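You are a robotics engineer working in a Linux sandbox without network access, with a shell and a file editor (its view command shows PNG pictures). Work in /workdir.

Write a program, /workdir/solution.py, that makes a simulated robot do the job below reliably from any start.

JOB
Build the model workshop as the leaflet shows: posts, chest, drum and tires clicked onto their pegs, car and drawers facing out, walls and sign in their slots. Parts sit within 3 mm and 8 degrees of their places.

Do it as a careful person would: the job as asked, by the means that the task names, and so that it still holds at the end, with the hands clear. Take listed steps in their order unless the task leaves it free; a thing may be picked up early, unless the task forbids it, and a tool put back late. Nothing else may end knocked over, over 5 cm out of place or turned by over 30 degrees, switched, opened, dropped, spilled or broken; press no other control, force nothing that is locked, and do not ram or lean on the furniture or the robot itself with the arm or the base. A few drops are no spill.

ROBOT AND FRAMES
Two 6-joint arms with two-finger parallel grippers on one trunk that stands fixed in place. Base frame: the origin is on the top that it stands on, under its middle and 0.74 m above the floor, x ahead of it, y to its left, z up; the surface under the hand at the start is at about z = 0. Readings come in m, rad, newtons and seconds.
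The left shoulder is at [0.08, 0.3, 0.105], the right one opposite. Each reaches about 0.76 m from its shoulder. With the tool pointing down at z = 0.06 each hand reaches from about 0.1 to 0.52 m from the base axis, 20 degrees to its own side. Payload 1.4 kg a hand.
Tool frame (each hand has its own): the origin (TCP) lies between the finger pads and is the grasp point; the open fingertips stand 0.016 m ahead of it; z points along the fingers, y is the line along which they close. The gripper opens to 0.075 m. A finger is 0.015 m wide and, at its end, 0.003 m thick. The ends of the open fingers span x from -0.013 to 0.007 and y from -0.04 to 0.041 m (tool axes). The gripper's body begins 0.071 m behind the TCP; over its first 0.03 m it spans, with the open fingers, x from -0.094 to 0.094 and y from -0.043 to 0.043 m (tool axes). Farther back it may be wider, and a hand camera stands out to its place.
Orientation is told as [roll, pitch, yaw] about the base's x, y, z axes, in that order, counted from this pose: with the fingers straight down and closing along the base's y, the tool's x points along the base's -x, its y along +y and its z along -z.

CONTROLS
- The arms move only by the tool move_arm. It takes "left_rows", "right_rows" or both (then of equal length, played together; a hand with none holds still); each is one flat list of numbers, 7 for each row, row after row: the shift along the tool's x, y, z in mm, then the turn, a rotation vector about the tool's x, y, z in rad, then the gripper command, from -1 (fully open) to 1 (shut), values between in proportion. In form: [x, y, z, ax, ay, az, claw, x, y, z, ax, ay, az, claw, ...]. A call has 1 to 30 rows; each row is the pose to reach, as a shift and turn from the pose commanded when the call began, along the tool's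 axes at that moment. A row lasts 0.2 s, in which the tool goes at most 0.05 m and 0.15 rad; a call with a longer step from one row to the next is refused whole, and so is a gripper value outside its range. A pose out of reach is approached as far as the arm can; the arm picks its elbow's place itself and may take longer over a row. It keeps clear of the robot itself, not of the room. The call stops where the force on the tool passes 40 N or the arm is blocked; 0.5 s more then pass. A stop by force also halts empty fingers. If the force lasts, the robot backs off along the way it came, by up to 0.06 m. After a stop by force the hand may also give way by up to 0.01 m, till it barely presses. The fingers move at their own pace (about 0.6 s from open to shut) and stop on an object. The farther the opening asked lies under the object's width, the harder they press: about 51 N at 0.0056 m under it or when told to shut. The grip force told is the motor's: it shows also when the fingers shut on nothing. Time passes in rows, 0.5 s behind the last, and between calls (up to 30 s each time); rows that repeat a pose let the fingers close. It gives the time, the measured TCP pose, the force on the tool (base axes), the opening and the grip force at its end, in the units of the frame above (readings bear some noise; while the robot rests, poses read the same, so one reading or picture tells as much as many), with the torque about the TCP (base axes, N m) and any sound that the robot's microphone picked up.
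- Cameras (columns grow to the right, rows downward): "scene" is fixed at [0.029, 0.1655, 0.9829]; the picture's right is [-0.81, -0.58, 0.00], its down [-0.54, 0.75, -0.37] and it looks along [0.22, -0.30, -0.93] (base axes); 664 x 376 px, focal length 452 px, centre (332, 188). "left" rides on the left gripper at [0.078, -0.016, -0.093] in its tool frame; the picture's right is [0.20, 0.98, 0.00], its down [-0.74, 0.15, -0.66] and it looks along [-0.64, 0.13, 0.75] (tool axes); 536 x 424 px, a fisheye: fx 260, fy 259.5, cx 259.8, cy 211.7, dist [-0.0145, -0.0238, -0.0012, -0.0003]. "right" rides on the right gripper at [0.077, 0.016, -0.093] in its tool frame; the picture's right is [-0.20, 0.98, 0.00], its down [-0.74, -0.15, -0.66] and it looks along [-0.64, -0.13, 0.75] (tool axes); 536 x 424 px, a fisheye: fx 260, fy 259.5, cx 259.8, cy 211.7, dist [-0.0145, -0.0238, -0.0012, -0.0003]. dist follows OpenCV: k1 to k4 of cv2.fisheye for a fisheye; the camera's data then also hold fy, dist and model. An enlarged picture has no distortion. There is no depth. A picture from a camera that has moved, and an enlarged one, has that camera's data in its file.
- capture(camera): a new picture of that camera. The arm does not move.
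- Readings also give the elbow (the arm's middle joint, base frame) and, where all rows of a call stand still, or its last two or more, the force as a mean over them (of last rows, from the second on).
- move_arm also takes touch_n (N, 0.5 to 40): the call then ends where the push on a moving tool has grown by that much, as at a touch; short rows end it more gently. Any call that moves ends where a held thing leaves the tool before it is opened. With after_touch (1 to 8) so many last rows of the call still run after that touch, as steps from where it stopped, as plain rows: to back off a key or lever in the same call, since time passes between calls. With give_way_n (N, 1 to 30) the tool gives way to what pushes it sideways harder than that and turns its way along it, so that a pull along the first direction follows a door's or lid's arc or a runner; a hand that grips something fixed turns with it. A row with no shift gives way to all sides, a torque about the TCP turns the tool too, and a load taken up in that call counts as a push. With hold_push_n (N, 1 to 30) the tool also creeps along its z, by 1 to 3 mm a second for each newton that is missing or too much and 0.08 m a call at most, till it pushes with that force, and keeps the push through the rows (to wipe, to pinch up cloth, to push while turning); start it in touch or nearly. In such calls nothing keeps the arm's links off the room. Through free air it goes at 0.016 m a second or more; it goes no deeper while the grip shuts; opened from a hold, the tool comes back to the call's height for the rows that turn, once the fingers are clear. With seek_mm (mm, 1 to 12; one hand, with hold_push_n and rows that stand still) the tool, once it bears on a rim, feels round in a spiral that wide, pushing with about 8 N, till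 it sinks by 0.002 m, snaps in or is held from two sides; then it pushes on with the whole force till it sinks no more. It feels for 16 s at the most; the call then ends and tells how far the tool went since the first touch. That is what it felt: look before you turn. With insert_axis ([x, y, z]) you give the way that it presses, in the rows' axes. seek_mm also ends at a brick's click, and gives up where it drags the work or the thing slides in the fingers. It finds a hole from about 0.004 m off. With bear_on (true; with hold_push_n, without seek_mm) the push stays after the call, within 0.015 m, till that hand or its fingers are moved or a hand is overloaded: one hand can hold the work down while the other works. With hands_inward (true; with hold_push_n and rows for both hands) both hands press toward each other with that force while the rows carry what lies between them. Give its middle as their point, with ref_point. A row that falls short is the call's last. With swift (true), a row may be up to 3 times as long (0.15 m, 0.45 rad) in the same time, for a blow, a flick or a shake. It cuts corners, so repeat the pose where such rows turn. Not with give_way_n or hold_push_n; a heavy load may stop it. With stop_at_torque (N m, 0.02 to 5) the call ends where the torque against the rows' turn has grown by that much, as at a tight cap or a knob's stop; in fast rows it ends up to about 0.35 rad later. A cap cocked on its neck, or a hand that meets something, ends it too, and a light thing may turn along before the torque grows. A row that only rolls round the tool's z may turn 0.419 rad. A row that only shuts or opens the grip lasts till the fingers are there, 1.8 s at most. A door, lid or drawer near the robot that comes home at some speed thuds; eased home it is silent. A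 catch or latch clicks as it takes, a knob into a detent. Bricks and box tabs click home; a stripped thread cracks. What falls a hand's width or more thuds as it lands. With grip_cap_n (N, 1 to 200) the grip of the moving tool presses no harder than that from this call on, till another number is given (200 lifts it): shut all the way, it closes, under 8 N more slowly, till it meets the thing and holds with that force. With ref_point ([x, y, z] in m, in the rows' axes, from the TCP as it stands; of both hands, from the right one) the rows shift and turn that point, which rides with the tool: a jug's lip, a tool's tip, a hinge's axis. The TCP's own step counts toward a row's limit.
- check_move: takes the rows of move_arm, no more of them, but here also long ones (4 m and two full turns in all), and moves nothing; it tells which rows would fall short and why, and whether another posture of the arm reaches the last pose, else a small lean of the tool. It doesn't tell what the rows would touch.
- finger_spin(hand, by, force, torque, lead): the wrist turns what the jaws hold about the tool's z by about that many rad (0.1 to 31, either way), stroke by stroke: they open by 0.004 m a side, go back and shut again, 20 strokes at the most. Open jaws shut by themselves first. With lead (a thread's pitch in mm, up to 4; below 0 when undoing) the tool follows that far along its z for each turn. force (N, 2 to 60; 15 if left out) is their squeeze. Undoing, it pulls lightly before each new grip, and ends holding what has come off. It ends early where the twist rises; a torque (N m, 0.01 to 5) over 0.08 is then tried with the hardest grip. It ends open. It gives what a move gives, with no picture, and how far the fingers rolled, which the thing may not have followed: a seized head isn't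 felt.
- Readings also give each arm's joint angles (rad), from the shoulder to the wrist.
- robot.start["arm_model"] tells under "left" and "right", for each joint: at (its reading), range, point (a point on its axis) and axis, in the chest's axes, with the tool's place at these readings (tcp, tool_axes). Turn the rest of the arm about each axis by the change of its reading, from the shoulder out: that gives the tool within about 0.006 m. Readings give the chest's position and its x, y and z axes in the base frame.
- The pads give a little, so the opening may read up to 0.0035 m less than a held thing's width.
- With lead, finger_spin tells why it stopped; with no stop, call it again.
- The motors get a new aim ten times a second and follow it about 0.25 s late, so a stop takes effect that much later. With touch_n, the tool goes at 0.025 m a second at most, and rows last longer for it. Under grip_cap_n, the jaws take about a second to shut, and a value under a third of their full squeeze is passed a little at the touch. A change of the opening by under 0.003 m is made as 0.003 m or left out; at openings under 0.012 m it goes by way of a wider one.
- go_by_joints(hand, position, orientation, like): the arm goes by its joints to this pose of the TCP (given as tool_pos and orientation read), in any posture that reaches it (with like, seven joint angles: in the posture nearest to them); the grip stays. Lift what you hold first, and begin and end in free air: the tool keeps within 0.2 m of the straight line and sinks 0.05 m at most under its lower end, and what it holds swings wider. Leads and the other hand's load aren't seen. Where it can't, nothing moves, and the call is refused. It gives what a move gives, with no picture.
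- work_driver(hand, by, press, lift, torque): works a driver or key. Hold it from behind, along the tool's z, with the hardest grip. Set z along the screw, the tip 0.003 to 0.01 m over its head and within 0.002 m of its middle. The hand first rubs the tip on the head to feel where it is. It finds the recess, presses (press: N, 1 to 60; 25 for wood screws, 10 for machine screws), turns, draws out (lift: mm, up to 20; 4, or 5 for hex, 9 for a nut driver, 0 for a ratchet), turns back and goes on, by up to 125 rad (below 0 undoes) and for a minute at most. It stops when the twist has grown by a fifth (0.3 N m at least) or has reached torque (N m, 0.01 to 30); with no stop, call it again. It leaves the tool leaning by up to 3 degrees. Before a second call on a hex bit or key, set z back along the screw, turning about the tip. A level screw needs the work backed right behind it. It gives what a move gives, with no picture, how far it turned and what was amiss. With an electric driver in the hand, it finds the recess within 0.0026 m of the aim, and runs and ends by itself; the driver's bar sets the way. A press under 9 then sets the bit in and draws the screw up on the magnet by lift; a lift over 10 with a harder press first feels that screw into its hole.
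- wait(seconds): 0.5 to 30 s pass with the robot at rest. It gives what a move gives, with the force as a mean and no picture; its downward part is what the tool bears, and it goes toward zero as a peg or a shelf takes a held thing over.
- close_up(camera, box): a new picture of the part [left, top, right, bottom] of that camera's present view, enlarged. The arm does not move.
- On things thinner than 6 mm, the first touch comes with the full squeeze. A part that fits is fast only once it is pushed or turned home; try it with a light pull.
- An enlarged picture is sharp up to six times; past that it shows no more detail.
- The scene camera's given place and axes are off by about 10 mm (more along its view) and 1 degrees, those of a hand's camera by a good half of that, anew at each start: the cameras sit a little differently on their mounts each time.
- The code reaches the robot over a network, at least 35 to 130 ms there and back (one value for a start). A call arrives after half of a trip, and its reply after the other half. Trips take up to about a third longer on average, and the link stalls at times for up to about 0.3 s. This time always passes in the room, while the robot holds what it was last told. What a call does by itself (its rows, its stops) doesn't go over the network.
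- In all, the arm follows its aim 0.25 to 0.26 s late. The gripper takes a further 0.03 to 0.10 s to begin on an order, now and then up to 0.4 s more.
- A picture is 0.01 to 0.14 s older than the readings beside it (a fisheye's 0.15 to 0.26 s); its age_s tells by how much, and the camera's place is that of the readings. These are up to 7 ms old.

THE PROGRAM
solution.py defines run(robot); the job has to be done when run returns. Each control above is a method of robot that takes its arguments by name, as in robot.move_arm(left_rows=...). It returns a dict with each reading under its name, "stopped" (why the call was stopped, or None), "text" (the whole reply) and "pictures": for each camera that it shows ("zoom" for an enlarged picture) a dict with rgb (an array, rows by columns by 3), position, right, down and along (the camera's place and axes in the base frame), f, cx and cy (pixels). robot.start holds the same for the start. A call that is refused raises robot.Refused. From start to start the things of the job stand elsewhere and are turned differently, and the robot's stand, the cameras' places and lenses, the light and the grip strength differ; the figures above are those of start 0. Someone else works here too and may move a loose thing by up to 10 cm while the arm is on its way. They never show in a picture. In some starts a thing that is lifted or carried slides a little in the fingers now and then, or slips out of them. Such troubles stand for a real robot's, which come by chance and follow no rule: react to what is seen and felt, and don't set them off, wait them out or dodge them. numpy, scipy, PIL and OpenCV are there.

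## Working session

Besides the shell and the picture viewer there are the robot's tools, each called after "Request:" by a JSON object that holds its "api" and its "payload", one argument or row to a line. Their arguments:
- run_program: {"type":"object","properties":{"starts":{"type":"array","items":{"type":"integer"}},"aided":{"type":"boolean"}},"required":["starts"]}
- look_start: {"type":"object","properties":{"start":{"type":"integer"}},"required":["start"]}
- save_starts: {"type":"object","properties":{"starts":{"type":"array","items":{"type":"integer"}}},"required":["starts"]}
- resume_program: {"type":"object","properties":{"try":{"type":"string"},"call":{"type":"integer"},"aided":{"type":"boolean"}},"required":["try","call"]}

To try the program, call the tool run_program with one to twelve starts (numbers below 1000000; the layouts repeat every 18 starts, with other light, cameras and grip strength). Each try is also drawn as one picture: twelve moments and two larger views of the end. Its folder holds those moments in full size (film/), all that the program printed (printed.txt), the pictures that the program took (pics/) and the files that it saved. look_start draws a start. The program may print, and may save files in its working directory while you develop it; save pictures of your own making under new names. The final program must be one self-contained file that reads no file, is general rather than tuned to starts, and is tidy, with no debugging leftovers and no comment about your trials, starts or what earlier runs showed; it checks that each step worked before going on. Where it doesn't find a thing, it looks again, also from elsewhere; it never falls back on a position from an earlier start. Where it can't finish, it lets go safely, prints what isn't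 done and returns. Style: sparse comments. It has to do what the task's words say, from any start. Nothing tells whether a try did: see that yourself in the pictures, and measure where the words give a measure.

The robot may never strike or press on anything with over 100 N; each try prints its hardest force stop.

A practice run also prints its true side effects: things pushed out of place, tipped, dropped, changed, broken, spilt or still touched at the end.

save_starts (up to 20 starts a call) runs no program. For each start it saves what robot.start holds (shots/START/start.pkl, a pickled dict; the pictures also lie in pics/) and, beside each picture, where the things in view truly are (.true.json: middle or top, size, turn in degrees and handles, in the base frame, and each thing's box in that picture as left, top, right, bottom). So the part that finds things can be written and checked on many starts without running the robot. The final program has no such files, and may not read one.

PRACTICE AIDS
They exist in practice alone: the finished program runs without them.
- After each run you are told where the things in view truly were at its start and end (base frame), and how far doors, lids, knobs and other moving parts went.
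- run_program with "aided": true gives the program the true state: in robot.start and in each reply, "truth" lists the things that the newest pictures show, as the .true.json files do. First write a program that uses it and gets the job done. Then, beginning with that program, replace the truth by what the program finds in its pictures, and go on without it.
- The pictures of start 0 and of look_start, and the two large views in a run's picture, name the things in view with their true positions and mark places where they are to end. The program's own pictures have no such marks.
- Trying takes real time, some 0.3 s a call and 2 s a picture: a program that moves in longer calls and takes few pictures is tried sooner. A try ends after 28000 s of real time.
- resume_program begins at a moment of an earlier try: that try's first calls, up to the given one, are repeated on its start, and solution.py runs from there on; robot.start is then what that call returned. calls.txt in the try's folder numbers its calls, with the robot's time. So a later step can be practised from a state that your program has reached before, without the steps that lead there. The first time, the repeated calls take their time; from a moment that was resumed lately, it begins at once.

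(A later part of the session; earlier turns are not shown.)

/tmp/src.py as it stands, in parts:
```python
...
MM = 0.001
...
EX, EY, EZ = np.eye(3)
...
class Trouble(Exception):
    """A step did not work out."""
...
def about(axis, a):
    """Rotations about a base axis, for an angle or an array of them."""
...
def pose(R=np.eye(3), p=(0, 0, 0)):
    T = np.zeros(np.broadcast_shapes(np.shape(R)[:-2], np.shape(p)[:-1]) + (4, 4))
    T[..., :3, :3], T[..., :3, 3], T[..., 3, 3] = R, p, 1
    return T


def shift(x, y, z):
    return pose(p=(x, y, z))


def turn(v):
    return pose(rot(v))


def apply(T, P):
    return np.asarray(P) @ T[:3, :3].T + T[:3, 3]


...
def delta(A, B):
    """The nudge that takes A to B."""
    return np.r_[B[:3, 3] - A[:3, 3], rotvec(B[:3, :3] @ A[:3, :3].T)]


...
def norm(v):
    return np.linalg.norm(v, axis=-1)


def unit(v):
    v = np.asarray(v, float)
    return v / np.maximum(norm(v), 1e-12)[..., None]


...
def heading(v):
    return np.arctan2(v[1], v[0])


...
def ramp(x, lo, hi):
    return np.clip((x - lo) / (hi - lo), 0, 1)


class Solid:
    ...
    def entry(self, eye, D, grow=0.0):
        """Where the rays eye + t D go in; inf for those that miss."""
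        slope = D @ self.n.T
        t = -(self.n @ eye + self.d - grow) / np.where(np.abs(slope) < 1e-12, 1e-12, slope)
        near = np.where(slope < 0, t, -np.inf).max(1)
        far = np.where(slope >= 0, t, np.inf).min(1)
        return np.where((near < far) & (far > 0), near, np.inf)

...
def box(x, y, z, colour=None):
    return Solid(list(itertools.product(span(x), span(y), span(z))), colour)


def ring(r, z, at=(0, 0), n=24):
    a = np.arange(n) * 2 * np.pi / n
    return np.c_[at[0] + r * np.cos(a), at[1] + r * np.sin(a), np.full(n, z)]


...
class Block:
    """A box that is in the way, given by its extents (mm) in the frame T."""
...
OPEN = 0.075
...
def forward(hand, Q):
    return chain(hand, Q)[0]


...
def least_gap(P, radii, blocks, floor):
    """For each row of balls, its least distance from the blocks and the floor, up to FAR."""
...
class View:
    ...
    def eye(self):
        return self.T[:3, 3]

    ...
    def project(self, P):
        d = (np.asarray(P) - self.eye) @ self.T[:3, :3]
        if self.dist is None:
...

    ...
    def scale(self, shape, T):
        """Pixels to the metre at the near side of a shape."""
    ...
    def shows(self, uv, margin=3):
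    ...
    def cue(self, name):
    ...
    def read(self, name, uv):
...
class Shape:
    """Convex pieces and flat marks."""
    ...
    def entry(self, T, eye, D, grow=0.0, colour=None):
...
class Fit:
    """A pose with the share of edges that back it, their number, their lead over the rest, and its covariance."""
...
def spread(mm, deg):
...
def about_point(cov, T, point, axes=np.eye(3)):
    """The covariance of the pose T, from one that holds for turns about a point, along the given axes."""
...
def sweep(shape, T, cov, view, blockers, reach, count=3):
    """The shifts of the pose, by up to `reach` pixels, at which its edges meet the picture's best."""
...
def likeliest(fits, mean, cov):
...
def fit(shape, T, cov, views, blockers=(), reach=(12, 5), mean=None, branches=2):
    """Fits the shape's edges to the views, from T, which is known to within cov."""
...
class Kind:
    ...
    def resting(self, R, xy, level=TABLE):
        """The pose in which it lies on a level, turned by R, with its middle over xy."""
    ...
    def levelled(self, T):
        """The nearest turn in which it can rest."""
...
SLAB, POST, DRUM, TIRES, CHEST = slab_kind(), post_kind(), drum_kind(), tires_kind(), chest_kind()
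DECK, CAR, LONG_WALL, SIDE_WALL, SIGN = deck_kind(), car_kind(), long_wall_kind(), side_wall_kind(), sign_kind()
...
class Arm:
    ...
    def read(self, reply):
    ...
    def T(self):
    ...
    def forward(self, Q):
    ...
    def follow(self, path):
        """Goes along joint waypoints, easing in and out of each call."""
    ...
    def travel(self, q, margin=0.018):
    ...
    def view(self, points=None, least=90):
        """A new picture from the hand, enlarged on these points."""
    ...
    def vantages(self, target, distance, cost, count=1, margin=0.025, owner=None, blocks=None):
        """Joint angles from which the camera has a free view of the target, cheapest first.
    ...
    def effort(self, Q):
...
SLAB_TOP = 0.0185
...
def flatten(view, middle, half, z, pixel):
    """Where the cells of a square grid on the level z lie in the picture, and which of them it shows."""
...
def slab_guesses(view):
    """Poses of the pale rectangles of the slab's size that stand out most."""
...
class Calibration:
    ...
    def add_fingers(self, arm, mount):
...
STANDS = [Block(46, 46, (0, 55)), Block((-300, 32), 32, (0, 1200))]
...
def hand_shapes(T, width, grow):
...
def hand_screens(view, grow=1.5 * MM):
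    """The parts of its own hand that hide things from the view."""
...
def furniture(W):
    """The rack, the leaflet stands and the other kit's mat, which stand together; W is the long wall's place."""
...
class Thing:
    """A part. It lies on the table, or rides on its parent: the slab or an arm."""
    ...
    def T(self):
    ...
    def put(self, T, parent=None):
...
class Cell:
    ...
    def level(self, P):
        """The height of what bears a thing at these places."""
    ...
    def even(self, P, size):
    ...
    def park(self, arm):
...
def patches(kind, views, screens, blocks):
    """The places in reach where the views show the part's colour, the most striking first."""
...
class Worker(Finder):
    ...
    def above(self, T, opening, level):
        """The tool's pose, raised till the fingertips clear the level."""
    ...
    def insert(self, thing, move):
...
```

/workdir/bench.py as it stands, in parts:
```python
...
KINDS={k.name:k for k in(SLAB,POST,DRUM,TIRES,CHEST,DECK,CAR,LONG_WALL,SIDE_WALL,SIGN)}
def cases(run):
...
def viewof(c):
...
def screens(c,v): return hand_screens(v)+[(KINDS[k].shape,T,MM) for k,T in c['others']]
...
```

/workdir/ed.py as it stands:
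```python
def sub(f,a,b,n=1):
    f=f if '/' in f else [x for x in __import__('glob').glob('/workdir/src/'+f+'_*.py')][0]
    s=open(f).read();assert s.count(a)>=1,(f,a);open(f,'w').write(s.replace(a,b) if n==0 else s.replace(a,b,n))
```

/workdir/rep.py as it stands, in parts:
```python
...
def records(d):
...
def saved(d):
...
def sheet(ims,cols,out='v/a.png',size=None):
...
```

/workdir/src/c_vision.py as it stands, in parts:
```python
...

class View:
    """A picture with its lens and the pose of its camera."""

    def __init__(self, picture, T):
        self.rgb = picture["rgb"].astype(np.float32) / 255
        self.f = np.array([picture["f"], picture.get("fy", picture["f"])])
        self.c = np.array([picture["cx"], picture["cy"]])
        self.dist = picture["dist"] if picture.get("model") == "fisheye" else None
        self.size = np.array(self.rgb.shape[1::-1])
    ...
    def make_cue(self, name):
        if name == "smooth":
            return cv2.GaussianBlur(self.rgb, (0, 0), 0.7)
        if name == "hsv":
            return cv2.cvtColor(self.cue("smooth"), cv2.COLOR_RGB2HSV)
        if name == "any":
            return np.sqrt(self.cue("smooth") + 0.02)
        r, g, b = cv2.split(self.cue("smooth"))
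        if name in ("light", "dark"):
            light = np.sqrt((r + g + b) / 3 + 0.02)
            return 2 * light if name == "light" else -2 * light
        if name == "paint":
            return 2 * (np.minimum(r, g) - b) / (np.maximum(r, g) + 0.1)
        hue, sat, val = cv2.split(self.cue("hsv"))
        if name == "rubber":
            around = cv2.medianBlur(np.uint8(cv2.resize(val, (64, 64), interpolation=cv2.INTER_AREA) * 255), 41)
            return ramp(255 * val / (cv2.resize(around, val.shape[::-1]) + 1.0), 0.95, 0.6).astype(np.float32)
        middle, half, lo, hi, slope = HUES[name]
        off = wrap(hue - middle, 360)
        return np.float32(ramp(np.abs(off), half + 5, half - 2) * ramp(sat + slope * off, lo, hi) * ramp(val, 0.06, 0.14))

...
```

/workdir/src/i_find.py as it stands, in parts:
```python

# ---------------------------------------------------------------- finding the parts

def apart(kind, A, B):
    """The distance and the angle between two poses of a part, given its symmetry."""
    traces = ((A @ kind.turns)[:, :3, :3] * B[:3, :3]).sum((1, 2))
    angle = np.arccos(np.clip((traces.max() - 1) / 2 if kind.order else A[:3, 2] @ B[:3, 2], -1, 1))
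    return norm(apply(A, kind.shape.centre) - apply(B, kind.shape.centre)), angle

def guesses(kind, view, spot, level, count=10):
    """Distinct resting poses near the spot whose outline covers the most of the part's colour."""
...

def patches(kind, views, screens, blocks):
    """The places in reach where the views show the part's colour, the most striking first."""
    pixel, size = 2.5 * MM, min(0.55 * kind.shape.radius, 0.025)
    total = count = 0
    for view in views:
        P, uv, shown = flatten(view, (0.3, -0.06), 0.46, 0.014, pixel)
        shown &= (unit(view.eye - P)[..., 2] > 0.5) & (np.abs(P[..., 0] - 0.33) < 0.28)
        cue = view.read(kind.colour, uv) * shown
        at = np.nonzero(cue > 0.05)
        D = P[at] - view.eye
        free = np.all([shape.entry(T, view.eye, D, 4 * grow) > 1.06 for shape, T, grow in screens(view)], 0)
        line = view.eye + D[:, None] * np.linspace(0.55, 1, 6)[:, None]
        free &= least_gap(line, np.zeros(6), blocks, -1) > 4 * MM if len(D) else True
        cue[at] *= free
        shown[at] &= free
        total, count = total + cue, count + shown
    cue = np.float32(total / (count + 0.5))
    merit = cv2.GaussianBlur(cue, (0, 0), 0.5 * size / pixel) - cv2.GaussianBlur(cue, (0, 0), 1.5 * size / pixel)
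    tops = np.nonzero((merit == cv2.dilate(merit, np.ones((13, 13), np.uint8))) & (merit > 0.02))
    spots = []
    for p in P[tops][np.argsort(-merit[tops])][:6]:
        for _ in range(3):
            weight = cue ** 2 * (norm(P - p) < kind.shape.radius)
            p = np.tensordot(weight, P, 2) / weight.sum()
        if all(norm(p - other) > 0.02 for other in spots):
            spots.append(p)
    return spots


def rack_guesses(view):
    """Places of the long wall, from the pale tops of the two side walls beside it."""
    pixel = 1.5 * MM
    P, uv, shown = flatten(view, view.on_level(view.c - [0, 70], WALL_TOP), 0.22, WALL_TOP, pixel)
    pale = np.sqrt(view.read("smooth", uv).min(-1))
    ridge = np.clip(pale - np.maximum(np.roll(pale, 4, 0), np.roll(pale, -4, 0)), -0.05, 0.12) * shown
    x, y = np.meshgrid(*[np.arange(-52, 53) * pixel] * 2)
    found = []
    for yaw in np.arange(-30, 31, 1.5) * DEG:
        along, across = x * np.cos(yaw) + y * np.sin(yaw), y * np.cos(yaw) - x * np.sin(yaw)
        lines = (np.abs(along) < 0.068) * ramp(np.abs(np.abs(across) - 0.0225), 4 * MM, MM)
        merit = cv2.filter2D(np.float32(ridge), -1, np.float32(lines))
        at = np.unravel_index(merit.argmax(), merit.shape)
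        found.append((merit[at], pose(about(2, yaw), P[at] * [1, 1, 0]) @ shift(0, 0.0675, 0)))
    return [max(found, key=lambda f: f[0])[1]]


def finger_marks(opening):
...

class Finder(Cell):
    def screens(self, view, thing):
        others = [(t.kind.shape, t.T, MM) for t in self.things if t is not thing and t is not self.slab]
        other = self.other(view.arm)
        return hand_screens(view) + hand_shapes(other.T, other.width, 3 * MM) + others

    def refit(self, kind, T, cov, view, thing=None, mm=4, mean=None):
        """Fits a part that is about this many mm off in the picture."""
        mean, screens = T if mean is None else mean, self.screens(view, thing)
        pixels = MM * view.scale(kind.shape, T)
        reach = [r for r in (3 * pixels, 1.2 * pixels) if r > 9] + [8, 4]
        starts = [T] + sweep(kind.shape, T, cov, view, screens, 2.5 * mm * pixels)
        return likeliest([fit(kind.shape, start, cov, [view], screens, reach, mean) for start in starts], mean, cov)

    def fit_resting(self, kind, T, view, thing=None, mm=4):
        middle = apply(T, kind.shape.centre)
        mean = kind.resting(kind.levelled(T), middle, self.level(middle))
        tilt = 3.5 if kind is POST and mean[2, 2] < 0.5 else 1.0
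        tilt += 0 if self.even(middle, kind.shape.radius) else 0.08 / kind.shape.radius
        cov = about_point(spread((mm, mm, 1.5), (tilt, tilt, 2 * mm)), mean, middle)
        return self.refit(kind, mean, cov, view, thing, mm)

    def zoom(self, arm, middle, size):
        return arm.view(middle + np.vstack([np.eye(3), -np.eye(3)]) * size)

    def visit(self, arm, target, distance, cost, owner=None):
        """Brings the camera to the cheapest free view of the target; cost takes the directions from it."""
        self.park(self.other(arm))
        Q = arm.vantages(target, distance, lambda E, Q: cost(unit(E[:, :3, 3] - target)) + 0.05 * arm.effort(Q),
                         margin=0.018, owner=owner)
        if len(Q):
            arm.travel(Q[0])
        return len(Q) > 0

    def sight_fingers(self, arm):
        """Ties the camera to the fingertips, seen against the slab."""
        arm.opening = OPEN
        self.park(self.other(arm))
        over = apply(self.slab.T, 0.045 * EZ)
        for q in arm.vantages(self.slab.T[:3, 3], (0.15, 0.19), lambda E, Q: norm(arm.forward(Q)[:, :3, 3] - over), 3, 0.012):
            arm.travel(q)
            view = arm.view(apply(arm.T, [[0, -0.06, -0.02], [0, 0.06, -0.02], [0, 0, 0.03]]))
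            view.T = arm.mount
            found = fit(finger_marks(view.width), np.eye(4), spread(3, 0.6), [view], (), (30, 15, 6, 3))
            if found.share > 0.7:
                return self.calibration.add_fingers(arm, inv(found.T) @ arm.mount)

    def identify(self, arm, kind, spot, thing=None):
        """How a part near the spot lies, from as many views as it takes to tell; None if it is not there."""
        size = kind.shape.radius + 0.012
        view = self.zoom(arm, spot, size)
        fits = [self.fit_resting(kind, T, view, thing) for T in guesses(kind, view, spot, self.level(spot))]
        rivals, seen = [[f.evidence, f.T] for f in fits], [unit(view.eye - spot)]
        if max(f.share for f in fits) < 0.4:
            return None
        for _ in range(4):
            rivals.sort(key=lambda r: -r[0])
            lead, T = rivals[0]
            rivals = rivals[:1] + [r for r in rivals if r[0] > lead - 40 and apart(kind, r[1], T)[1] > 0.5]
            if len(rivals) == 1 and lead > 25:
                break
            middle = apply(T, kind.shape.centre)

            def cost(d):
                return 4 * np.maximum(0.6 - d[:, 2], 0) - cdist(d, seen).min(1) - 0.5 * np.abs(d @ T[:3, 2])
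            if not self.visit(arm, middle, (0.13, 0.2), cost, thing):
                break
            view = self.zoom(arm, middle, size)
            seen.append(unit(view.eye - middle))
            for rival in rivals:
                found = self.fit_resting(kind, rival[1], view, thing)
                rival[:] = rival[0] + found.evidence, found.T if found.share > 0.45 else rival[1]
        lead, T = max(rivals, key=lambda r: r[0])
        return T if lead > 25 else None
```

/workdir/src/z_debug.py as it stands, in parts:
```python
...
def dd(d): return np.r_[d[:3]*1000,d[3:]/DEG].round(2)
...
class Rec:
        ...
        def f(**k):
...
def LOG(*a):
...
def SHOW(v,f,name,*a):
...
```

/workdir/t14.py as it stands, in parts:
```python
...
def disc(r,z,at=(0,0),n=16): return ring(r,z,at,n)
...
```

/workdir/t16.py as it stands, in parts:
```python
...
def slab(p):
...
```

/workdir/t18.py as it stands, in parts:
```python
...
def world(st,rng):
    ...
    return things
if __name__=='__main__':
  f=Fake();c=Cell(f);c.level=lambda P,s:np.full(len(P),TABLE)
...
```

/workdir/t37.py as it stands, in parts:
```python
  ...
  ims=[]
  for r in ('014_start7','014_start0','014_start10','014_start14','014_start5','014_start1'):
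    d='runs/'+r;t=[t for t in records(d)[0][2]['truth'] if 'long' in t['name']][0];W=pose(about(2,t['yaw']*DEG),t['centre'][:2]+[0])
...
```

View /workdir/v/a.png

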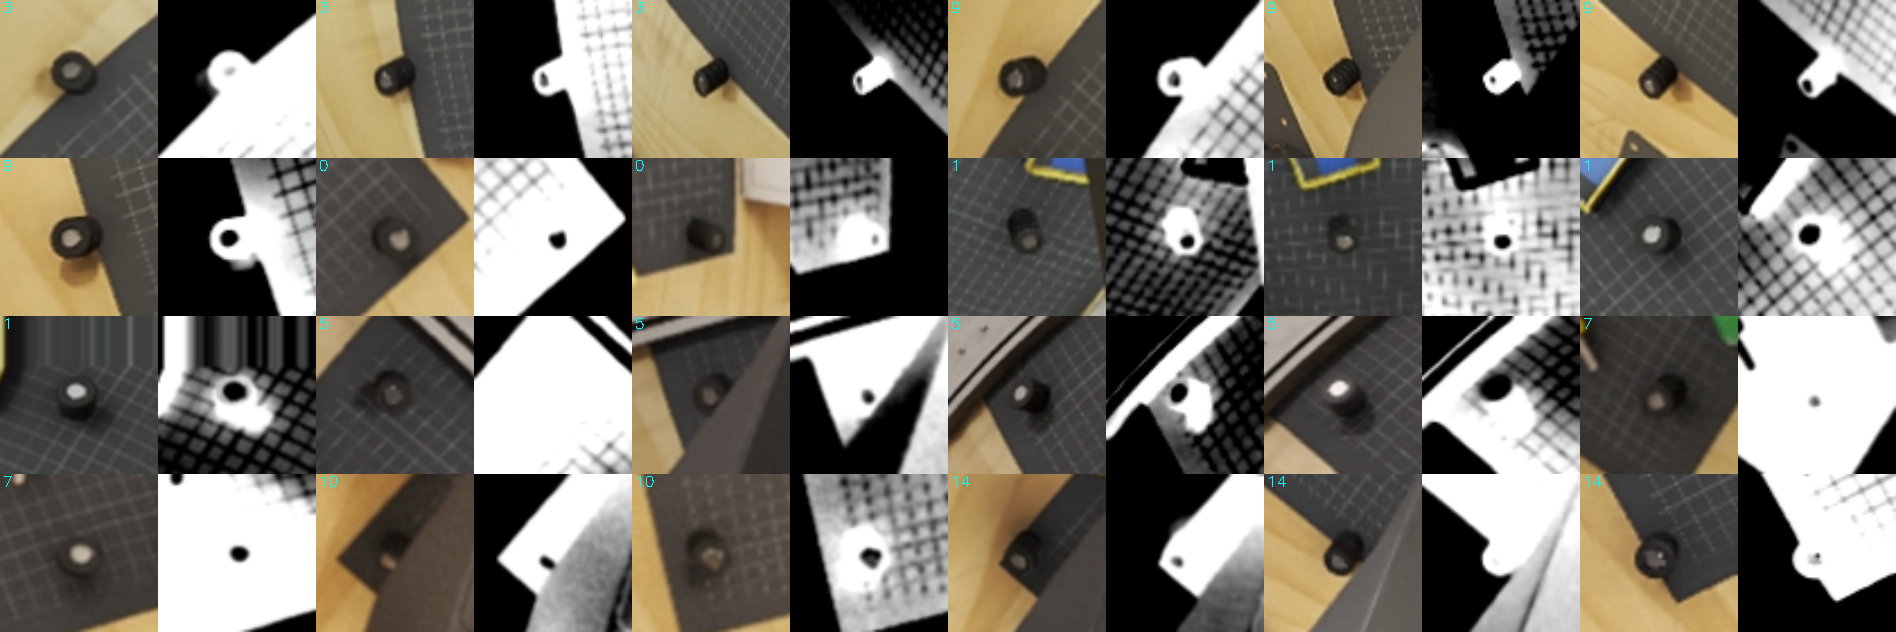

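```bash
cd /workdir; export OMP_NUM_THREADS=1 OPENBLAS_NUM_THREADS=1; cat > /tmp/e3.py <<'E'
import sys;sys.path.insert(0,'/workdir')
from ed import sub
sub('c','''            around = cv2.medianBlur(np.uint8(cv2.resize(val, (64, 64), interpolation=cv2.INTER_AREA) * 255), 41)
            return ramp(255 * val / (cv2.resize(around, val.shape[::-1]) + 1.0), 0.95, 0.6).astype(np.float32)
''','''            small = cv2.resize(val, np.int32(self.size * 180 / self.f), interpolation=cv2.INTER_AREA)
            core = cv2.morphologyEx(cv2.medianBlur(small, 3), cv2.MORPH_OPEN, disc(7))
            around = cv2.morphologyEx(core, cv2.MORPH_CLOSE, disc(25))
            core = cv2.morphologyEx(core, cv2.MORPH_CLOSE, disc(7))
            return cv2.resize(np.float32(ramp(core / (around + 0.01), 0.93, 0.7)), self.size)
''')
sub('c','''class View:''','''def disc(size):
    return cv2.getStructuringElement(cv2.MORPH_ELLIPSE, (size, size))


class View:''')
E
python3 /tmp/e3.py; python3 t42.py; cat > t41.py <<'E'
from rep import *
from t18 import world
RUNS=['011_start0','011_start3','011_start9','014_start0','014_start1','014_start5','014_start7','014_start10','014_start14']
if __name__=='__main__':
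 ims=[]
 for r in RUNS[1:]:
    V=saved('runs/'+r);st=int(r.split('start')[1]);things=world(st,np.random.default_rng(0));R=records('runs/'+r)
    if st==9: things.append(Thing(TIRES,pose(p=[t for n,k,x in R for t in x.get('truth') or [] if 'stack' in t['name']][0]['centre'])))
    W=[t for t in things if t.kind is LONG_WALL][0].T.copy();W[2,3]=0
    views=[v for k,v in V.items() if 'survey' in k];known=[t for t in things if t.kind in(LONG_WALL,SIDE_WALL,SIGN)];out=[];t0=time.time()
    for kind in (DECK,CAR,CHEST,DRUM,POST,TIRES):
        S=patches(kind,views,lambda v:hand_screens(v)+[(t.kind.shape,t.T,MM) for t in known],STANDS+furniture(W))
        mine=[t for t in things if t.kind is kind];known+=mine
        out.append(kind.name+str([int(min(norm((t.middle-p)[:2]) for t in mine)*1000) if mine else -1 for p in S]))
    print(r,' '.join(out),round(time.time()-t0),np.round(S,2)[:3,:2].tolist())
E
python3 t41.py
```

```text
011_start3 deck[8] car[15, 707, 723, 705] chest[2] drum[5, 330] post[11, 10, 224] tires[316, 0, 475, 411, 354, 367] 2 [[0.28, 0.2], [0.19, -0.1], [0.46, 0.29]]
011_start9 deck[6] car[4, 702] chest[6] drum[4, 478, 303, 540, 529] post[9, 11, 222, 77] tires[1, 481, 589, 443, 453, 610] 2 [[0.16, -0.21], [0.24, 0.26], [0.42, 0.32]]
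014_start0 deck[7] car[0, 721, 756] chest[8, 159] drum[5] post[13, 12] tires[700, 519, 657, 290, 656, 230] 2 [[0.27, 0.31], [0.29, 0.12], [0.52, 0.28]]
014_start1 deck[1] car[20, 582, 586] chest[3] drum[2] post[12, 12, 257, 253, 251, 281] tires[400, 190, 366, 432, 409, 507] 2 [[0.24, 0.15], [0.17, -0.23], [0.32, 0.13]]
014_start5 deck[10] car[2, 713] chest[6, 364] drum[6, 184] post[9, 12, 405, 393] tires[276, 248, 293, 317, 305, 55] 2 [[0.28, 0.15], [0.34, -0.36], [0.54, -0.25]]
014_start7 deck[2] car[1] chest[3] drum[7, 278, 547, 276] post[12, 10, 166, 171, 148] tires[218, 466, 676, 14, 391, 373] 2 [[0.23, -0.04], [0.27, 0.22], [0.06, 0.39]]
014_start10 deck[9] car[17, 704] chest[0, 364] drum[13, 350, 150] post[11, 12] tires[379, 579, 488, 562, 728, 593] 2 [[0.29, 0.04], [0.33, 0.24], [0.33, 0.14]]
014_start14 deck[5] car[15, 714, 713] chest[5, 384] drum[3] post[12, 11, 248, 251, 256, 265] tires[507, 607, 638, 550, 278, 525] 2 [[0.29, 0.2], [0.3, 0.3], [0.51, 0.26]]
```

View /workdir/v/a.png

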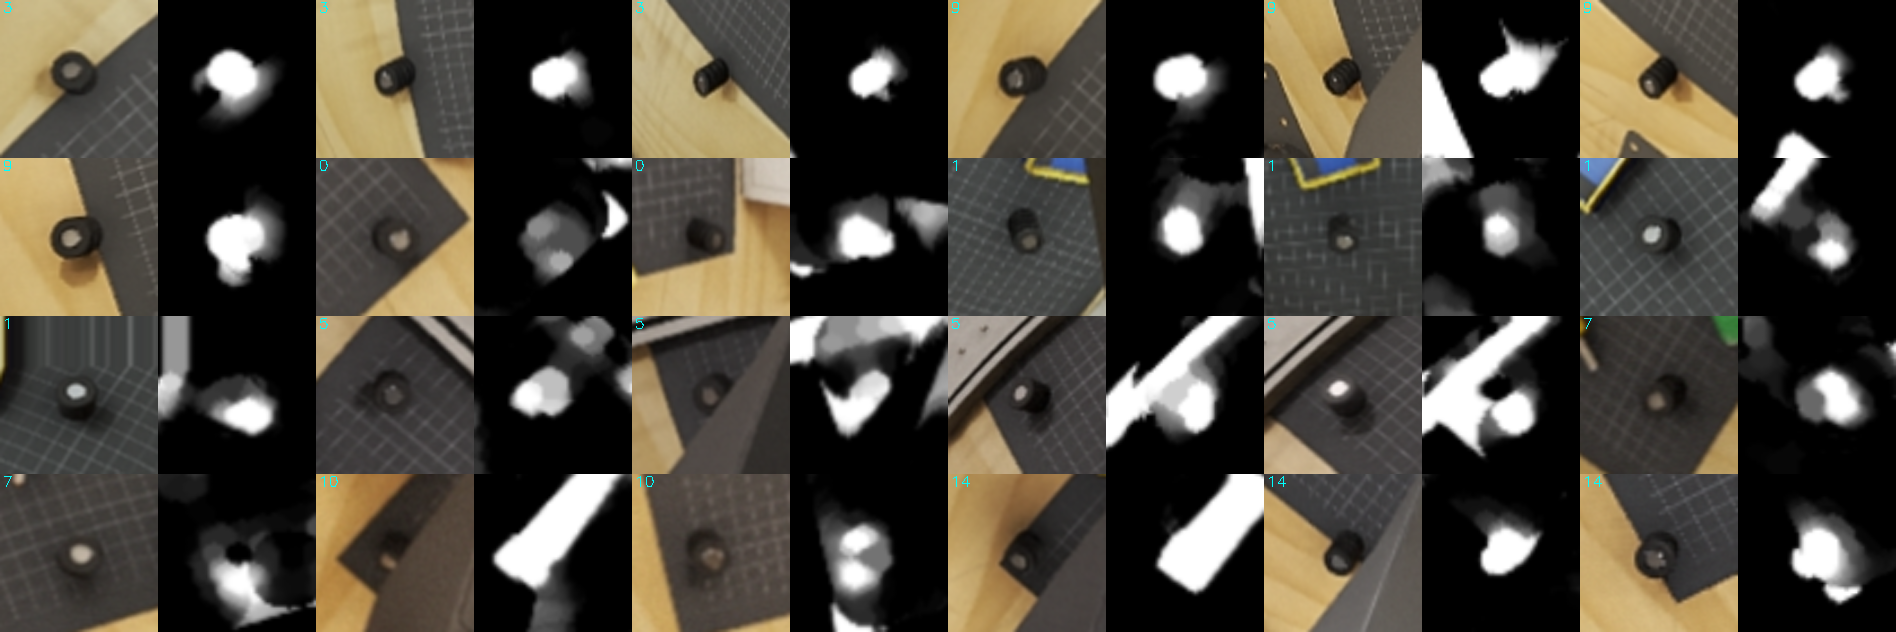

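```bash
cd /workdir; export OMP_NUM_THREADS=1 OPENBLAS_NUM_THREADS=1; cat > /tmp/e3.py <<'E'
import sys;sys.path.insert(0,'/workdir')
from ed import sub
sub('i','''def patches(''','''def tire_marks(view, uv, pixel):
    """How much each cell of a level grid looks like an evenly dark ring, with a pale hub or without."""
    light = cv2.GaussianBlur(np.log(view.read("hsv", uv)[..., 2] + 0.03), (0, 0), 0.8)

    def around(r):
        return np.sort([np.roll(light, np.int32(np.rint(p[:2])), (0, 1)) for p in ring(r / pixel, 0, n=8)], 0)
    rubber = around(7 * MM)[5:].mean(0)
    marks = ramp(around(0.017)[2:5].mean(0) - rubber, -0.05, 0.2) * (0.3 + ramp(light - rubber, 0, 0.3))
    return cv2.dilate(np.float32(marks * (rubber < np.percentile(light, 50))), disc(7))


def patches(''')
sub('i','''    pixel, size = 2.5 * MM, min(0.55 * kind.shape.radius, 0.025)''','''    pixel, size = 1.5 * MM, min(0.55 * kind.shape.radius, 0.025)''')
sub('i','''0.46, 0.014, pixel)''','''0.46, 0.023 if kind is TIRES else 0.014, pixel)''')
sub('i','''view.read(kind.colour, uv) * shown''','''(tire_marks(view, uv, pixel) if kind is TIRES else view.read(kind.colour, uv)) * shown''')
sub('i','''np.ones((13, 13), np.uint8))) & (merit > 0.02)''','''np.ones((21, 21), np.uint8))) & (merit > 0.02)''')
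E
python3 /tmp/e3.py; python3 t41.py
```

```text
011_start3 deck[8] car[16, 707, 723, 705] chest[2] drum[4, 329, 342] post[11, 10, 224] tires[0, 322, 159, 334, 135, 141] 6 [[0.19, -0.1], [0.09, 0.21], [0.06, -0.2]]
011_start9 deck[6] car[4, 701] chest[6] drum[4, 478, 302, 541, 528] post[9, 11, 222, 77, 96] tires[0, 428, 436, 101, 70, 480] 6 [[0.16, -0.21], [0.09, 0.21], [0.06, 0.21]]
014_start0 deck[7] car[0, 721, 756] chest[9, 159] drum[5] post[13, 12] tires[1, 677, 695, 387, 417, 142] 6 [[0.44, -0.37], [0.09, 0.21], [0.05, 0.21]]
014_start1 deck[1] car[20, 582, 586] chest[3] drum[2] post[12, 12, 257, 253, 281] tires[519, 538, 304, 268, 325, 281] 6 [[0.1, 0.21], [0.06, 0.21], [0.06, -0.2]]
014_start5 deck[10] car[2, 713] chest[6, 363] drum[6, 186, 157] post[9, 12, 405] tires[328, 397, 379, 196, 224, 295] 6 [[0.07, -0.38], [0.06, 0.21], [0.1, 0.21]]
014_start7 deck[2] car[0] chest[3] drum[8, 278, 547, 276] post[12, 10, 166, 171, 149] tires[499, 515, 672, 206, 238, 215] 6 [[0.09, 0.21], [0.06, 0.21], [0.06, 0.38]]
014_start10 deck[9] car[18, 705] chest[0, 364] drum[13] post[11, 12] tires[727, 562, 573, 193, 739, 220] 6 [[0.1, 0.38], [0.09, 0.21], [0.06, 0.21]]
014_start14 deck[5] car[15, 714, 713] chest[5, 383] drum[3] post[12, 12, 248, 248, 251, 256] tires[523, 532, 1, 183, 155, 152] 6 [[0.09, 0.2], [0.05, 0.2], [0.21, -0.31]]
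```

```bash
cd /workdir; export OMP_NUM_THREADS=1 OPENBLAS_NUM_THREADS=1; cat > t42.py <<'E'
from t41 import *
ims=[]
for r in RUNS[1:]:
    V=saved('runs/'+r);R=records('runs/'+r)
    t=[t for n,k,x in R for t in x.get('truth') or [] if 'stack' in t['name']][0];row=[]
    for k,v in V.items():
        u=v.project(np.array(t['centre']))
        if 'survey' in k and v.shows(u,10) and all(np.isinf(s.entry(T,v.eye,(t['centre']-v.eye)[None]))[0] for s,T,g in hand_screens(v)):
            P,uv,sh=flatten(v,(0.3,-0.06),0.46,0.023,1.5*MM);m=tire_marks(v,uv,1.5*MM);c=tuple(map(float,(t['centre'][:2]-P[0,0,:2])/0.0015))
            a=cv2.resize(cv2.getRectSubPix(np.uint8(v.read('smooth',uv)[...,::-1]**0.7*255),(50,50),c),(158,158),interpolation=cv2.INTER_CUBIC)
            b=cv2.resize(cv2.getRectSubPix(np.uint8(np.clip(m,0,1)*255),(50,50),c),(158,158))
            cv2.putText(a,r[9:],(2,12),0,.5,(255,255,0));ims+=[a,cv2.cvtColor(b,8)]
sheet(ims,12)
E
python3 t42.py
```

```text
(no output)
```

View /workdir/v/a.png

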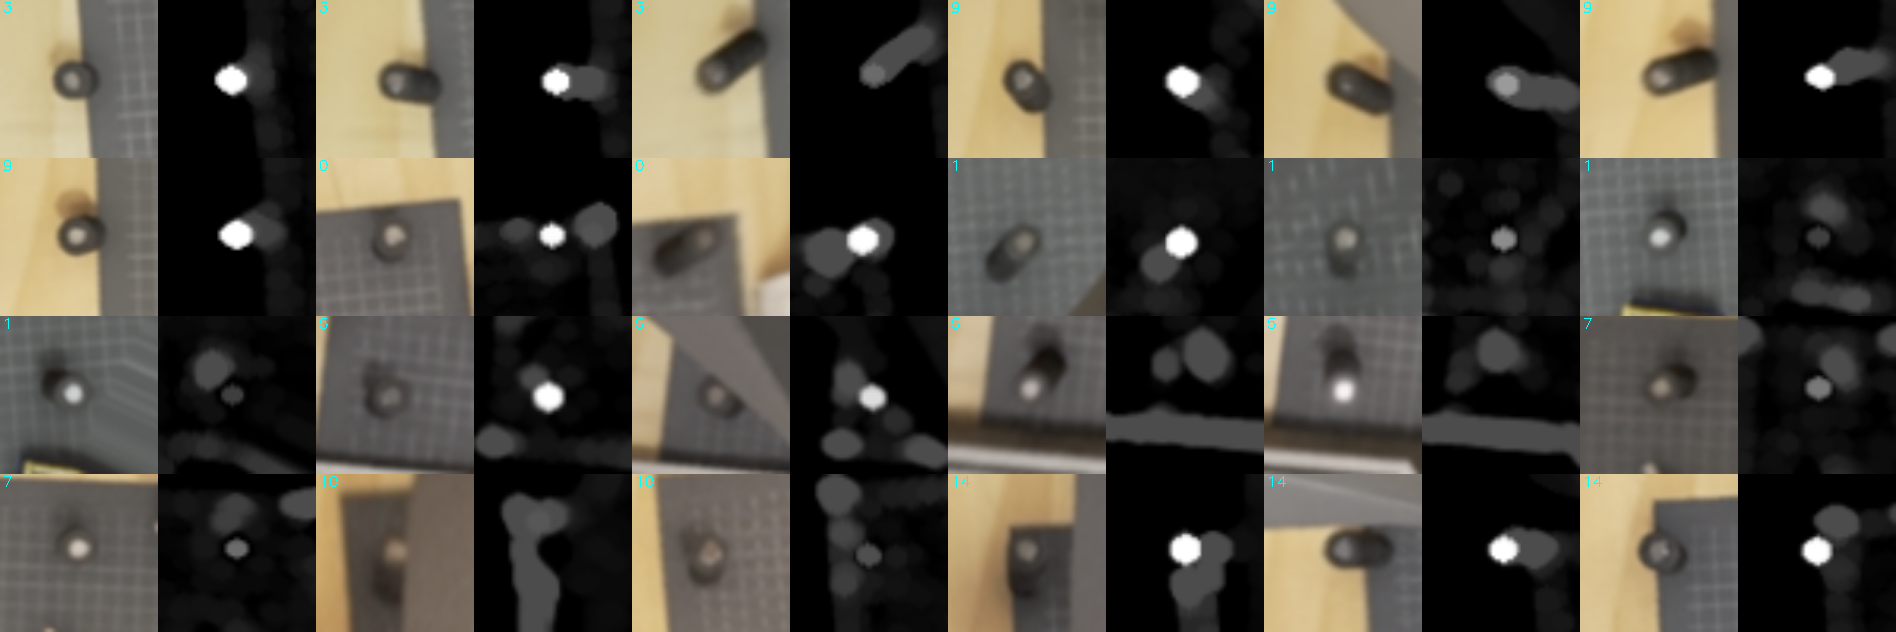

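```bash
cd /workdir; export OMP_NUM_THREADS=1 OPENBLAS_NUM_THREADS=1; cat > /tmp/e3.py <<'E'
import sys;sys.path.insert(0,'/workdir')
from ed import sub
sub('i','''    marks = ramp(around(0.017)[2:5].mean(0) - rubber, -0.05, 0.2) * (0.3 + ramp(light - rubber, 0, 0.3))
    return cv2.dilate(np.float32(marks * (rubber < np.percentile(light, 50))), disc(7))
''','''    dark = ramp(around(0.017)[2:5].mean(0) - rubber, -0.3, 0.25)
    grey = view.read("hsv", uv)[..., 1] < 0.55
    return cv2.dilate(np.float32(dark * (0.25 * dark ** 2 + ramp(light - rubber, 0.05, 0.3)) * grey), disc(9))
''')
sub('g','''for y in (-300, 300)]
''','''for y in (-300, 300)]
STANDS += [Block((18, 102), (y - 106, y + 106), (0, 14)) for y in (-300, 300)]
''')
sub('i','''np.linspace(0.55, 1, 6)[:, None]
        free &= least_gap(line, np.zeros(6), blocks, -1) > 4 * MM if len(D) else True''','''np.linspace(0.56, 1.06, 6)[:, None]
        free &= least_gap(line, np.zeros(6), blocks, -1) > 4 * MM if len(D) else True''')
sub('i','cue > 0.05','cue > 0.1')
sub('i','''        cue[at] *= free
''','''        cue[at] *= free
        cue *= cue > 0.1
''')
E
python3 /tmp/e3.py; sed -i 's/for t in things if t.kind in(LONG_WALL,SIDE_WALL,SIGN)/for t in things if t.kind in(LONG_WALL,SIDE_WALL,SIGN)/' t41.py; python3 t41.py | sed 's/deck.*tires/tires/'
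```

```text
011_start3 tires[0, 411, 138, 207, 342, 316] 6 [[0.18, -0.1], [0.29, 0.3], [0.22, 0.03]]
011_start9 tires[0, 158, 479, 272, 218, 445] 5 [[0.16, -0.21], [0.26, -0.09], [0.24, 0.26]]
014_start0 tires[1, 645, 459, 654, 183, 512] 5 [[0.44, -0.37], [0.31, 0.26], [0.42, 0.09]]
014_start1 tires[0, 282, 241, 232, 327, 433] 5 [[0.36, -0.23], [0.18, -0.02], [0.25, -0.02]]
014_start5 tires[49, 2, 374, 261, 381, 239] 5 [[0.24, -0.09], [0.27, -0.12], [0.26, 0.25]]
014_start7 tires[3, 216, 167, 465, 135, 389] 6 [[0.29, -0.25], [0.23, -0.04], [0.42, -0.14]]
014_start10 tires[581, 1, 457, 140, 580, 131] 5 [[0.33, 0.24], [0.23, -0.33], [0.43, 0.08]]
014_start14 tires[1, 189, 151, 241, 608, 358] 6 [[0.21, -0.31], [0.22, -0.11], [0.35, -0.24]]
```

```bash
cd /workdir; export OMP_NUM_THREADS=1 OPENBLAS_NUM_THREADS=1; cat > /tmp/e3.py <<'E'
import sys;sys.path.insert(0,'/workdir')
from ed import sub
sub('i','''def tire_marks(''','''def colour_share(kind, T, view, screens):
    """How much of what would be seen of the part has its colour."""
    P = apply(T, np.random.default_rng(0).uniform(kind.shape.lo, kind.shape.hi, (400, 3)))
    D = P - view.eye
    seen = view.shows(view.project(P)) & np.isfinite(kind.shape.entry(T, view.eye, D))
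    for shape, at, grow in screens:
        seen &= shape.entry(at, view.eye, D, grow) > 1
    return view.read(kind.colour, view.project(P))[seen].sum() / (seen.sum() + 5)


def tire_marks(''')
E
python3 /tmp/e3.py; cat > t43.py <<'E'
from bench import *
import collections
R=collections.defaultdict(list)
for run in ('14_0','14_1','14_5','14_7','14_10','14_14'):
    best={}
    for c in cases(run):
        if c['share']>=best.get((c['n'],c['kind']),c)['share']: best[c['n'],c['kind']]=c
    for c in best.values():
        k=KINDS[c['kind']]
        if k.colour and c['share']>0.45 and (c['n']<110 or k is SIGN): v=viewof(c);R[c['kind']].append(colour_share(k,c['found'],v,screens(c,v)))
for k,x in R.items(): print(k,np.sort(x).round(2))
E
python3 t43.py
```

```text
deck [0.46 0.47 0.47 0.48 0.52 0.53]
car [0.62 0.62 0.64 0.65 0.68 0.68]
post [0.38 0.44 0.46 0.5  0.59 0.63 0.63 0.64 0.64 0.64 0.66 0.7  0.71 0.71 0.72 0.72 0.73 0.73 0.73 0.73 0.73 0.75 0.75 0.76 0.76 0.77 0.8  0.81]
chest [0.51 0.64 0.71 0.71 0.83 0.83 0.87 0.88 0.92 0.93 0.94 0.94 0.97 0.97 0.97 0.98 0.98 0.98 0.98 0.98 0.99 0.99 0.99 0.99 0.99 0.99 0.99 0.99 0.99 0.99]
drum [0.48 0.53 0.64 0.73 0.78 0.82 0.82 0.86 0.92 0.93 0.94 0.95 0.96]
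tires [0.47 0.49 0.59 0.73 0.73 0.77 0.79]
sign [0.01 0.01 0.02 0.02 0.17 0.18 0.19 0.2  0.2  0.21 0.22 0.23 0.25 0.27 0.27 0.28 0.28 0.3  0.35 0.38 0.41 0.42]
```

```bash
cd /workdir; python3 - <<'E'
s=open('src/i_find.py').read()
head=s[:s.index('class Finder(Cell):')]
head=head.replace('''def rack_guesses(view):
    """Places of the long wall,''','''def rack_guess(view):
    """The place of the long wall,''').replace('return [max(found, key=lambda f: f[0])[1]]','return max(found, key=lambda f: f[0])[1]')
head=head.replace('''def colour_share(''','''def flips(kind, T):
    """The other ways in which the part could lie with much the same outline."""
    centre = shift(*kind.shape.centre)
    turned = [T @ centre @ turn(axis * np.pi) @ inv(centre) for axis in np.eye(3)]
    return [F for F in turned if apart(kind, T, F)[1] > 1 and kind.levelled(F)[2] @ F[2, :3] > 0.9]


def colour_share(''')
head=head.replace('''# ---------------------------------------------------------------- finding the parts
''','''# ---------------------------------------------------------------- finding the parts

SURVEY = np.array([(0.36, 0.26), (0.32, 0.38), (0.22, 0.15), (0.22, -0.06), (0.42, -0.04), (0.42, -0.3), (0.24, -0.3)])
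RACK_SHAPE = Shape([box(70, (-157, 22), (0, 15.5))])
RACK_SLOTS = [shift(0, -0.045 * k, 0.0165 if k < 3 else SLOT_FLOOR) for k in range(4)]

''')
body='''class Finder(Cell):
    def known(self, thing=None):
        shapes = [(t.kind.shape, t.T, MM) for t in self.things if t is not thing and t is not self.slab]
        return shapes + ([] if self.rack is None else [(RACK_SHAPE, self.rack, 0)])

    def screens(self, view, thing):
        other = self.other(view.arm)
        return hand_screens(view) + hand_shapes(other.T, other.width, 3 * MM) + self.known(thing)

    def refit(self, kind, T, cov, view, thing=None, mm=4, mean=None):
        """Fits a part that is about this many mm off in the picture."""
        mean, screens = T if mean is None else mean, self.screens(view, thing)
        pixels = MM * view.scale(kind.shape, T)
        reach = [r for r in (3 * pixels, 1.2 * pixels) if r > 9] + [8, 4]
        starts = [T] + sweep(kind.shape, T, cov, view, screens, 2.5 * mm * pixels)
        return likeliest([fit(kind.shape, start, cov, [view], screens, reach, mean) for start in starts], mean, cov)

    def fit_resting(self, kind, T, view, thing=None, mm=4):
        middle = apply(T, kind.shape.centre)
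        mean = kind.resting(kind.levelled(T), middle, self.level(middle, kind))
        tilt = 3.5 if kind is POST and mean[2, 2] < 0.5 else 1.0
        tilt += 0 if self.even(middle, kind.shape.radius) else 0.08 / kind.shape.radius
        cov = about_point(spread((mm, mm, 1.5), (tilt, tilt, mm if kind in PLATES else 2 * mm)), mean, middle)
        return self.refit(kind, mean, cov, view, thing, mm)

    def zoom(self, arm, middle, size):
        return arm.view(middle + np.vstack([np.eye(3), -np.eye(3)]) * size)

    def visit(self, target, distance, cost, arm=None, owner=None):
        """Brings a camera to the cheapest free view of the target, and returns its arm.

        cost takes the directions from the target."""
        arm = arm or self.arms[int(target[1] < 0.08)]
        for arm in (arm, self.other(arm)):
            self.park(self.other(arm))
            for q in arm.vantages(target, distance, lambda E, Q: cost(unit(E[:, :3, 3] - target)) + 0.05 * arm.effort(Q),
                                  3, 0.018, owner):
                path = arm.way(q)
                if path:
                    arm.follow(path)
                    return arm
        return None

    def survey(self, places, slant=0.0):
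        """Wide views of these places from above."""
        views = []
        for xy in places:
            way = unit(np.r_[slant * self.rng.normal(size=2), 1])
            arm = self.visit(np.r_[xy, 0.04], (0.24, 0.31), lambda d: -3 * d @ way)
            if arm:
                views.append(arm.view())
        return views

    def sight_fingers(self, arm):
        """Ties the camera to the fingertips, seen against the slab."""
        arm.opening = OPEN
        self.park(self.other(arm))
        over = apply(self.slab.T, 0.045 * EZ)
        for q in arm.vantages(self.slab.T[:3, 3], (0.15, 0.19), lambda E, Q: norm(arm.forward(Q)[:, :3, 3] - over), 3, 0.012):
            arm.travel(q)
            view = arm.view(apply(arm.T, [[0, -0.06, -0.02], [0, 0.06, -0.02], [0, 0, 0.03]]))
            view.T = arm.mount
            found = fit(finger_marks(view.width), np.eye(4), spread(3, 0.6), [view], (), (30, 15, 6, 3))
            SHOW(view, found, "fingers", dd(delta(np.eye(4), found.T)))
            if found.share > 0.7:
                return self.calibration.add_fingers(arm, inv(found.T) @ arm.mount)

    def fit_slab(self, view):
        T = self.slab.T
        mean = pose(about(2, heading(T[:, 0])), (*T[:2, 3], SLAB_TOP))
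        found = self.refit(SLAB, T, spread((3, 3, 2), (0.5, 0.5, 1.5)), view, None, 6, mean)
        SHOW(view, found, "slab", dd(delta(T, found.T)))
        return found

    def check_slab(self, arm, near=None):
        """Renews the slab's pose from where the arm is, with a close look at the place `near` if one is given."""
        whole = apply(self.slab.T, SLAB.shape.points)
        close = [] if near is None else [near + np.vstack([np.eye(3), -np.eye(3)]) * 0.075]
        for points in close + [whole, None]:
            found = self.fit_slab(arm.view(points))
            if found.count > 90 and found.share > (0.5 if points is None else 0.65):
                return self.slab.put(found.T)
        raise Astray(self.slab)

    def find_slab(self):
        for slant in (0, 0.2, 0.3, 0.4):
            for view in self.survey([self.slab.T[:2, 3] + self.rng.normal(size=2) * 0.15 * slant], slant):
                found = self.fit_slab(view)
                if found.share < 0.7:
                    found = max(found, self.seek_slab(view), key=lambda f: f.evidence)
                if found.share > 0.55 and found.count > 100:
                    return self.slab.put(found.T)
        raise Trouble("the slab was not found")

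    def seek_slab(self, view):
        """Looks for the slab all over the view; what stands on it goes with it."""
        fits, was = [], self.slab and self.slab.T
        for T in slab_guesses(view):
            riders = [(t.kind.shape, T @ t.local, 2 * MM) for t in self.things if t.parent and t.parent is self.slab]
            screens = hand_screens(view, 5 * MM) + riders
            fits.append(fit(SLAB.shape, T, spread((12, 12, 10), 3), [view], screens, (30, 20, 10, 5, 3)))
        return max(fits, key=lambda f: f.share * (f.count > 100))

    def identify(self, kind, spot, starts=(), arm=None):
        """How a part near the spot lies, from as many views as it takes to tell; None if it is not there."""
        size, distance = kind.shape.radius + 0.012, (0.2, 0.28) if kind in PLATES else (0.14, 0.22)
        if kind in PLATES:
            across = starts[0][:3, 1] if len(starts) else np.zeros(3)
            arm = self.visit(spot, distance, lambda d: 3 * np.abs(d[:, 2] - 0.75) - np.abs(d @ across), arm)
        else:
            arm = self.visit(spot, (0.18, 0.25), lambda d: -2 * d[:, 2], arm)
        if arm is None:
            return None
        view = self.zoom(arm, spot, size)
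        if kind.colour:
            starts = list(starts) + guesses(kind, view, spot, self.level(spot, kind))
        fits = [self.fit_resting(kind, T, view) for T in starts]
        if kind.colour:
            fits = [f for f in fits if colour_share(kind, f.T, view, self.screens(view, None)) > 0.15]
        if not fits or max(f.share for f in fits) < 0.35:
            SHOW(view, Fit(None), "none " + kind.name, spot)
            return None
        fits += [self.fit_resting(kind, T, view) for T in flips(kind, max(fits, key=lambda f: f.evidence).T)]
        SHOW(view, max(fits, key=lambda f: f.evidence), "first " + kind.name, sorted(round(f.evidence) for f in fits)[-4:])
        rivals, seen = [[f.evidence, f.T] for f in fits], [unit(view.eye - spot)]
        for _ in range(4):
            rivals.sort(key=lambda r: -r[0])
            lead, T = rivals[0]
            rivals = rivals[:1] + [r for r in rivals if r[0] > lead - 40 and apart(kind, r[1], T)[1] > 0.5]
            if len(rivals) == 1 and lead > 25 or lead < -20:
                break
            middle = apply(T, kind.shape.centre)
            telling = T[:3, 1 if kind in PLATES or kind is CHEST and T[2, 2] > 0.5 else 2]

            def cost(d):
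                return 4 * np.maximum(0.6 - d[:, 2], 0) - cdist(d, seen).min(1) - 0.5 * np.abs(d @ telling)
            arm = self.visit(middle, distance, cost, arm)
            if arm is None:
                break
            view = self.zoom(arm, middle, size)
            seen.append(unit(view.eye - middle))
            for rival in rivals:
                found = self.fit_resting(kind, rival[1], view)
                rival[:] = rival[0] + found.evidence, found.T if found.share > 0.45 else rival[1]
                rival is rivals[0] and SHOW(view, found, "more " + kind.name, [round(r[0]) for r in rivals])
        lead, T = max(rivals, key=lambda r: r[0])
        LOG("identified", kind.name, round(lead), apply(T, kind.shape.centre), T[2, :3], T[:3, 0])
        return T if lead > 25 else None

    def find_rack(self, views):
        """Adds the rack, with the furniture that stands by it, and returns the slots' poses."""
        def fits(view):
            W = rack_guess(view)
            walls = [(kind, W @ slot) for kind, slot in zip((LONG_WALL, SIDE_WALL, SIDE_WALL), RACK_SLOTS)]
            return [fit(kind.shape, T, spread((5, 3, 2), (1, 0.5, 1.5)), [view],
                        hand_screens(view) + [(k.shape, F, MM) for k, F in walls if F is not T] + [(RACK_SHAPE, W, 0)],
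                        (10, 6, 3)) for kind, T in walls]
        found = max(map(fits, views), key=lambda walls: sum(f.evidence for f in walls))
        LOG("rack", [(round(f.share, 2), round(f.count), f.T[:3, 3]) for f in found])
        if sum(f.evidence for f in found) < 40:
            return False
        places = [f.T @ inv(slot) for f, slot in zip(found, RACK_SLOTS)]
        middle, way = np.median([T[:3, 3] for T in places], 0), np.median([T[:3, 0] for T in places], 0)
        self.rack = pose(about(2, heading(way)), middle * [1, 1, 0])
        self.fixed = furniture(self.rack)
        return True

    def find(self, thing, views=()):
        """Looks where the part last stood, around there, and then all over the table."""
        kind, T = thing.kind, None
        if thing in self.things:
            self.things.remove(thing)
        last = [] if thing.local is None else [thing.middle[:2]]
        if thing.stood is not None:
            T = self.identify(kind, apply(thing.stood, kind.shape.centre), [thing.stood])
        for slant in (0, 0.1, 0.3, 0.5) if kind.colour else ():
            if T is None:
                views = views if len(views) and not slant else self.survey(SURVEY if slant or not last else last, slant)
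                spots = patches(kind, views, lambda v: hand_screens(v) + self.known(), STANDS + self.fixed[kind is SIGN:])
                LOG("spots", kind.name, np.round(spots, 3).tolist())
                T = next((T for T in (self.identify(kind, spot) for spot in spots[:4]) if T is not None), None)
        if T is None:
            raise Trouble(f"the {kind.name} was not found")
        thing.put(T)
        self.things.append(thing)
'''
open('src/i_find.py','w').write(head+body)
E
```

```text
(no output)
```

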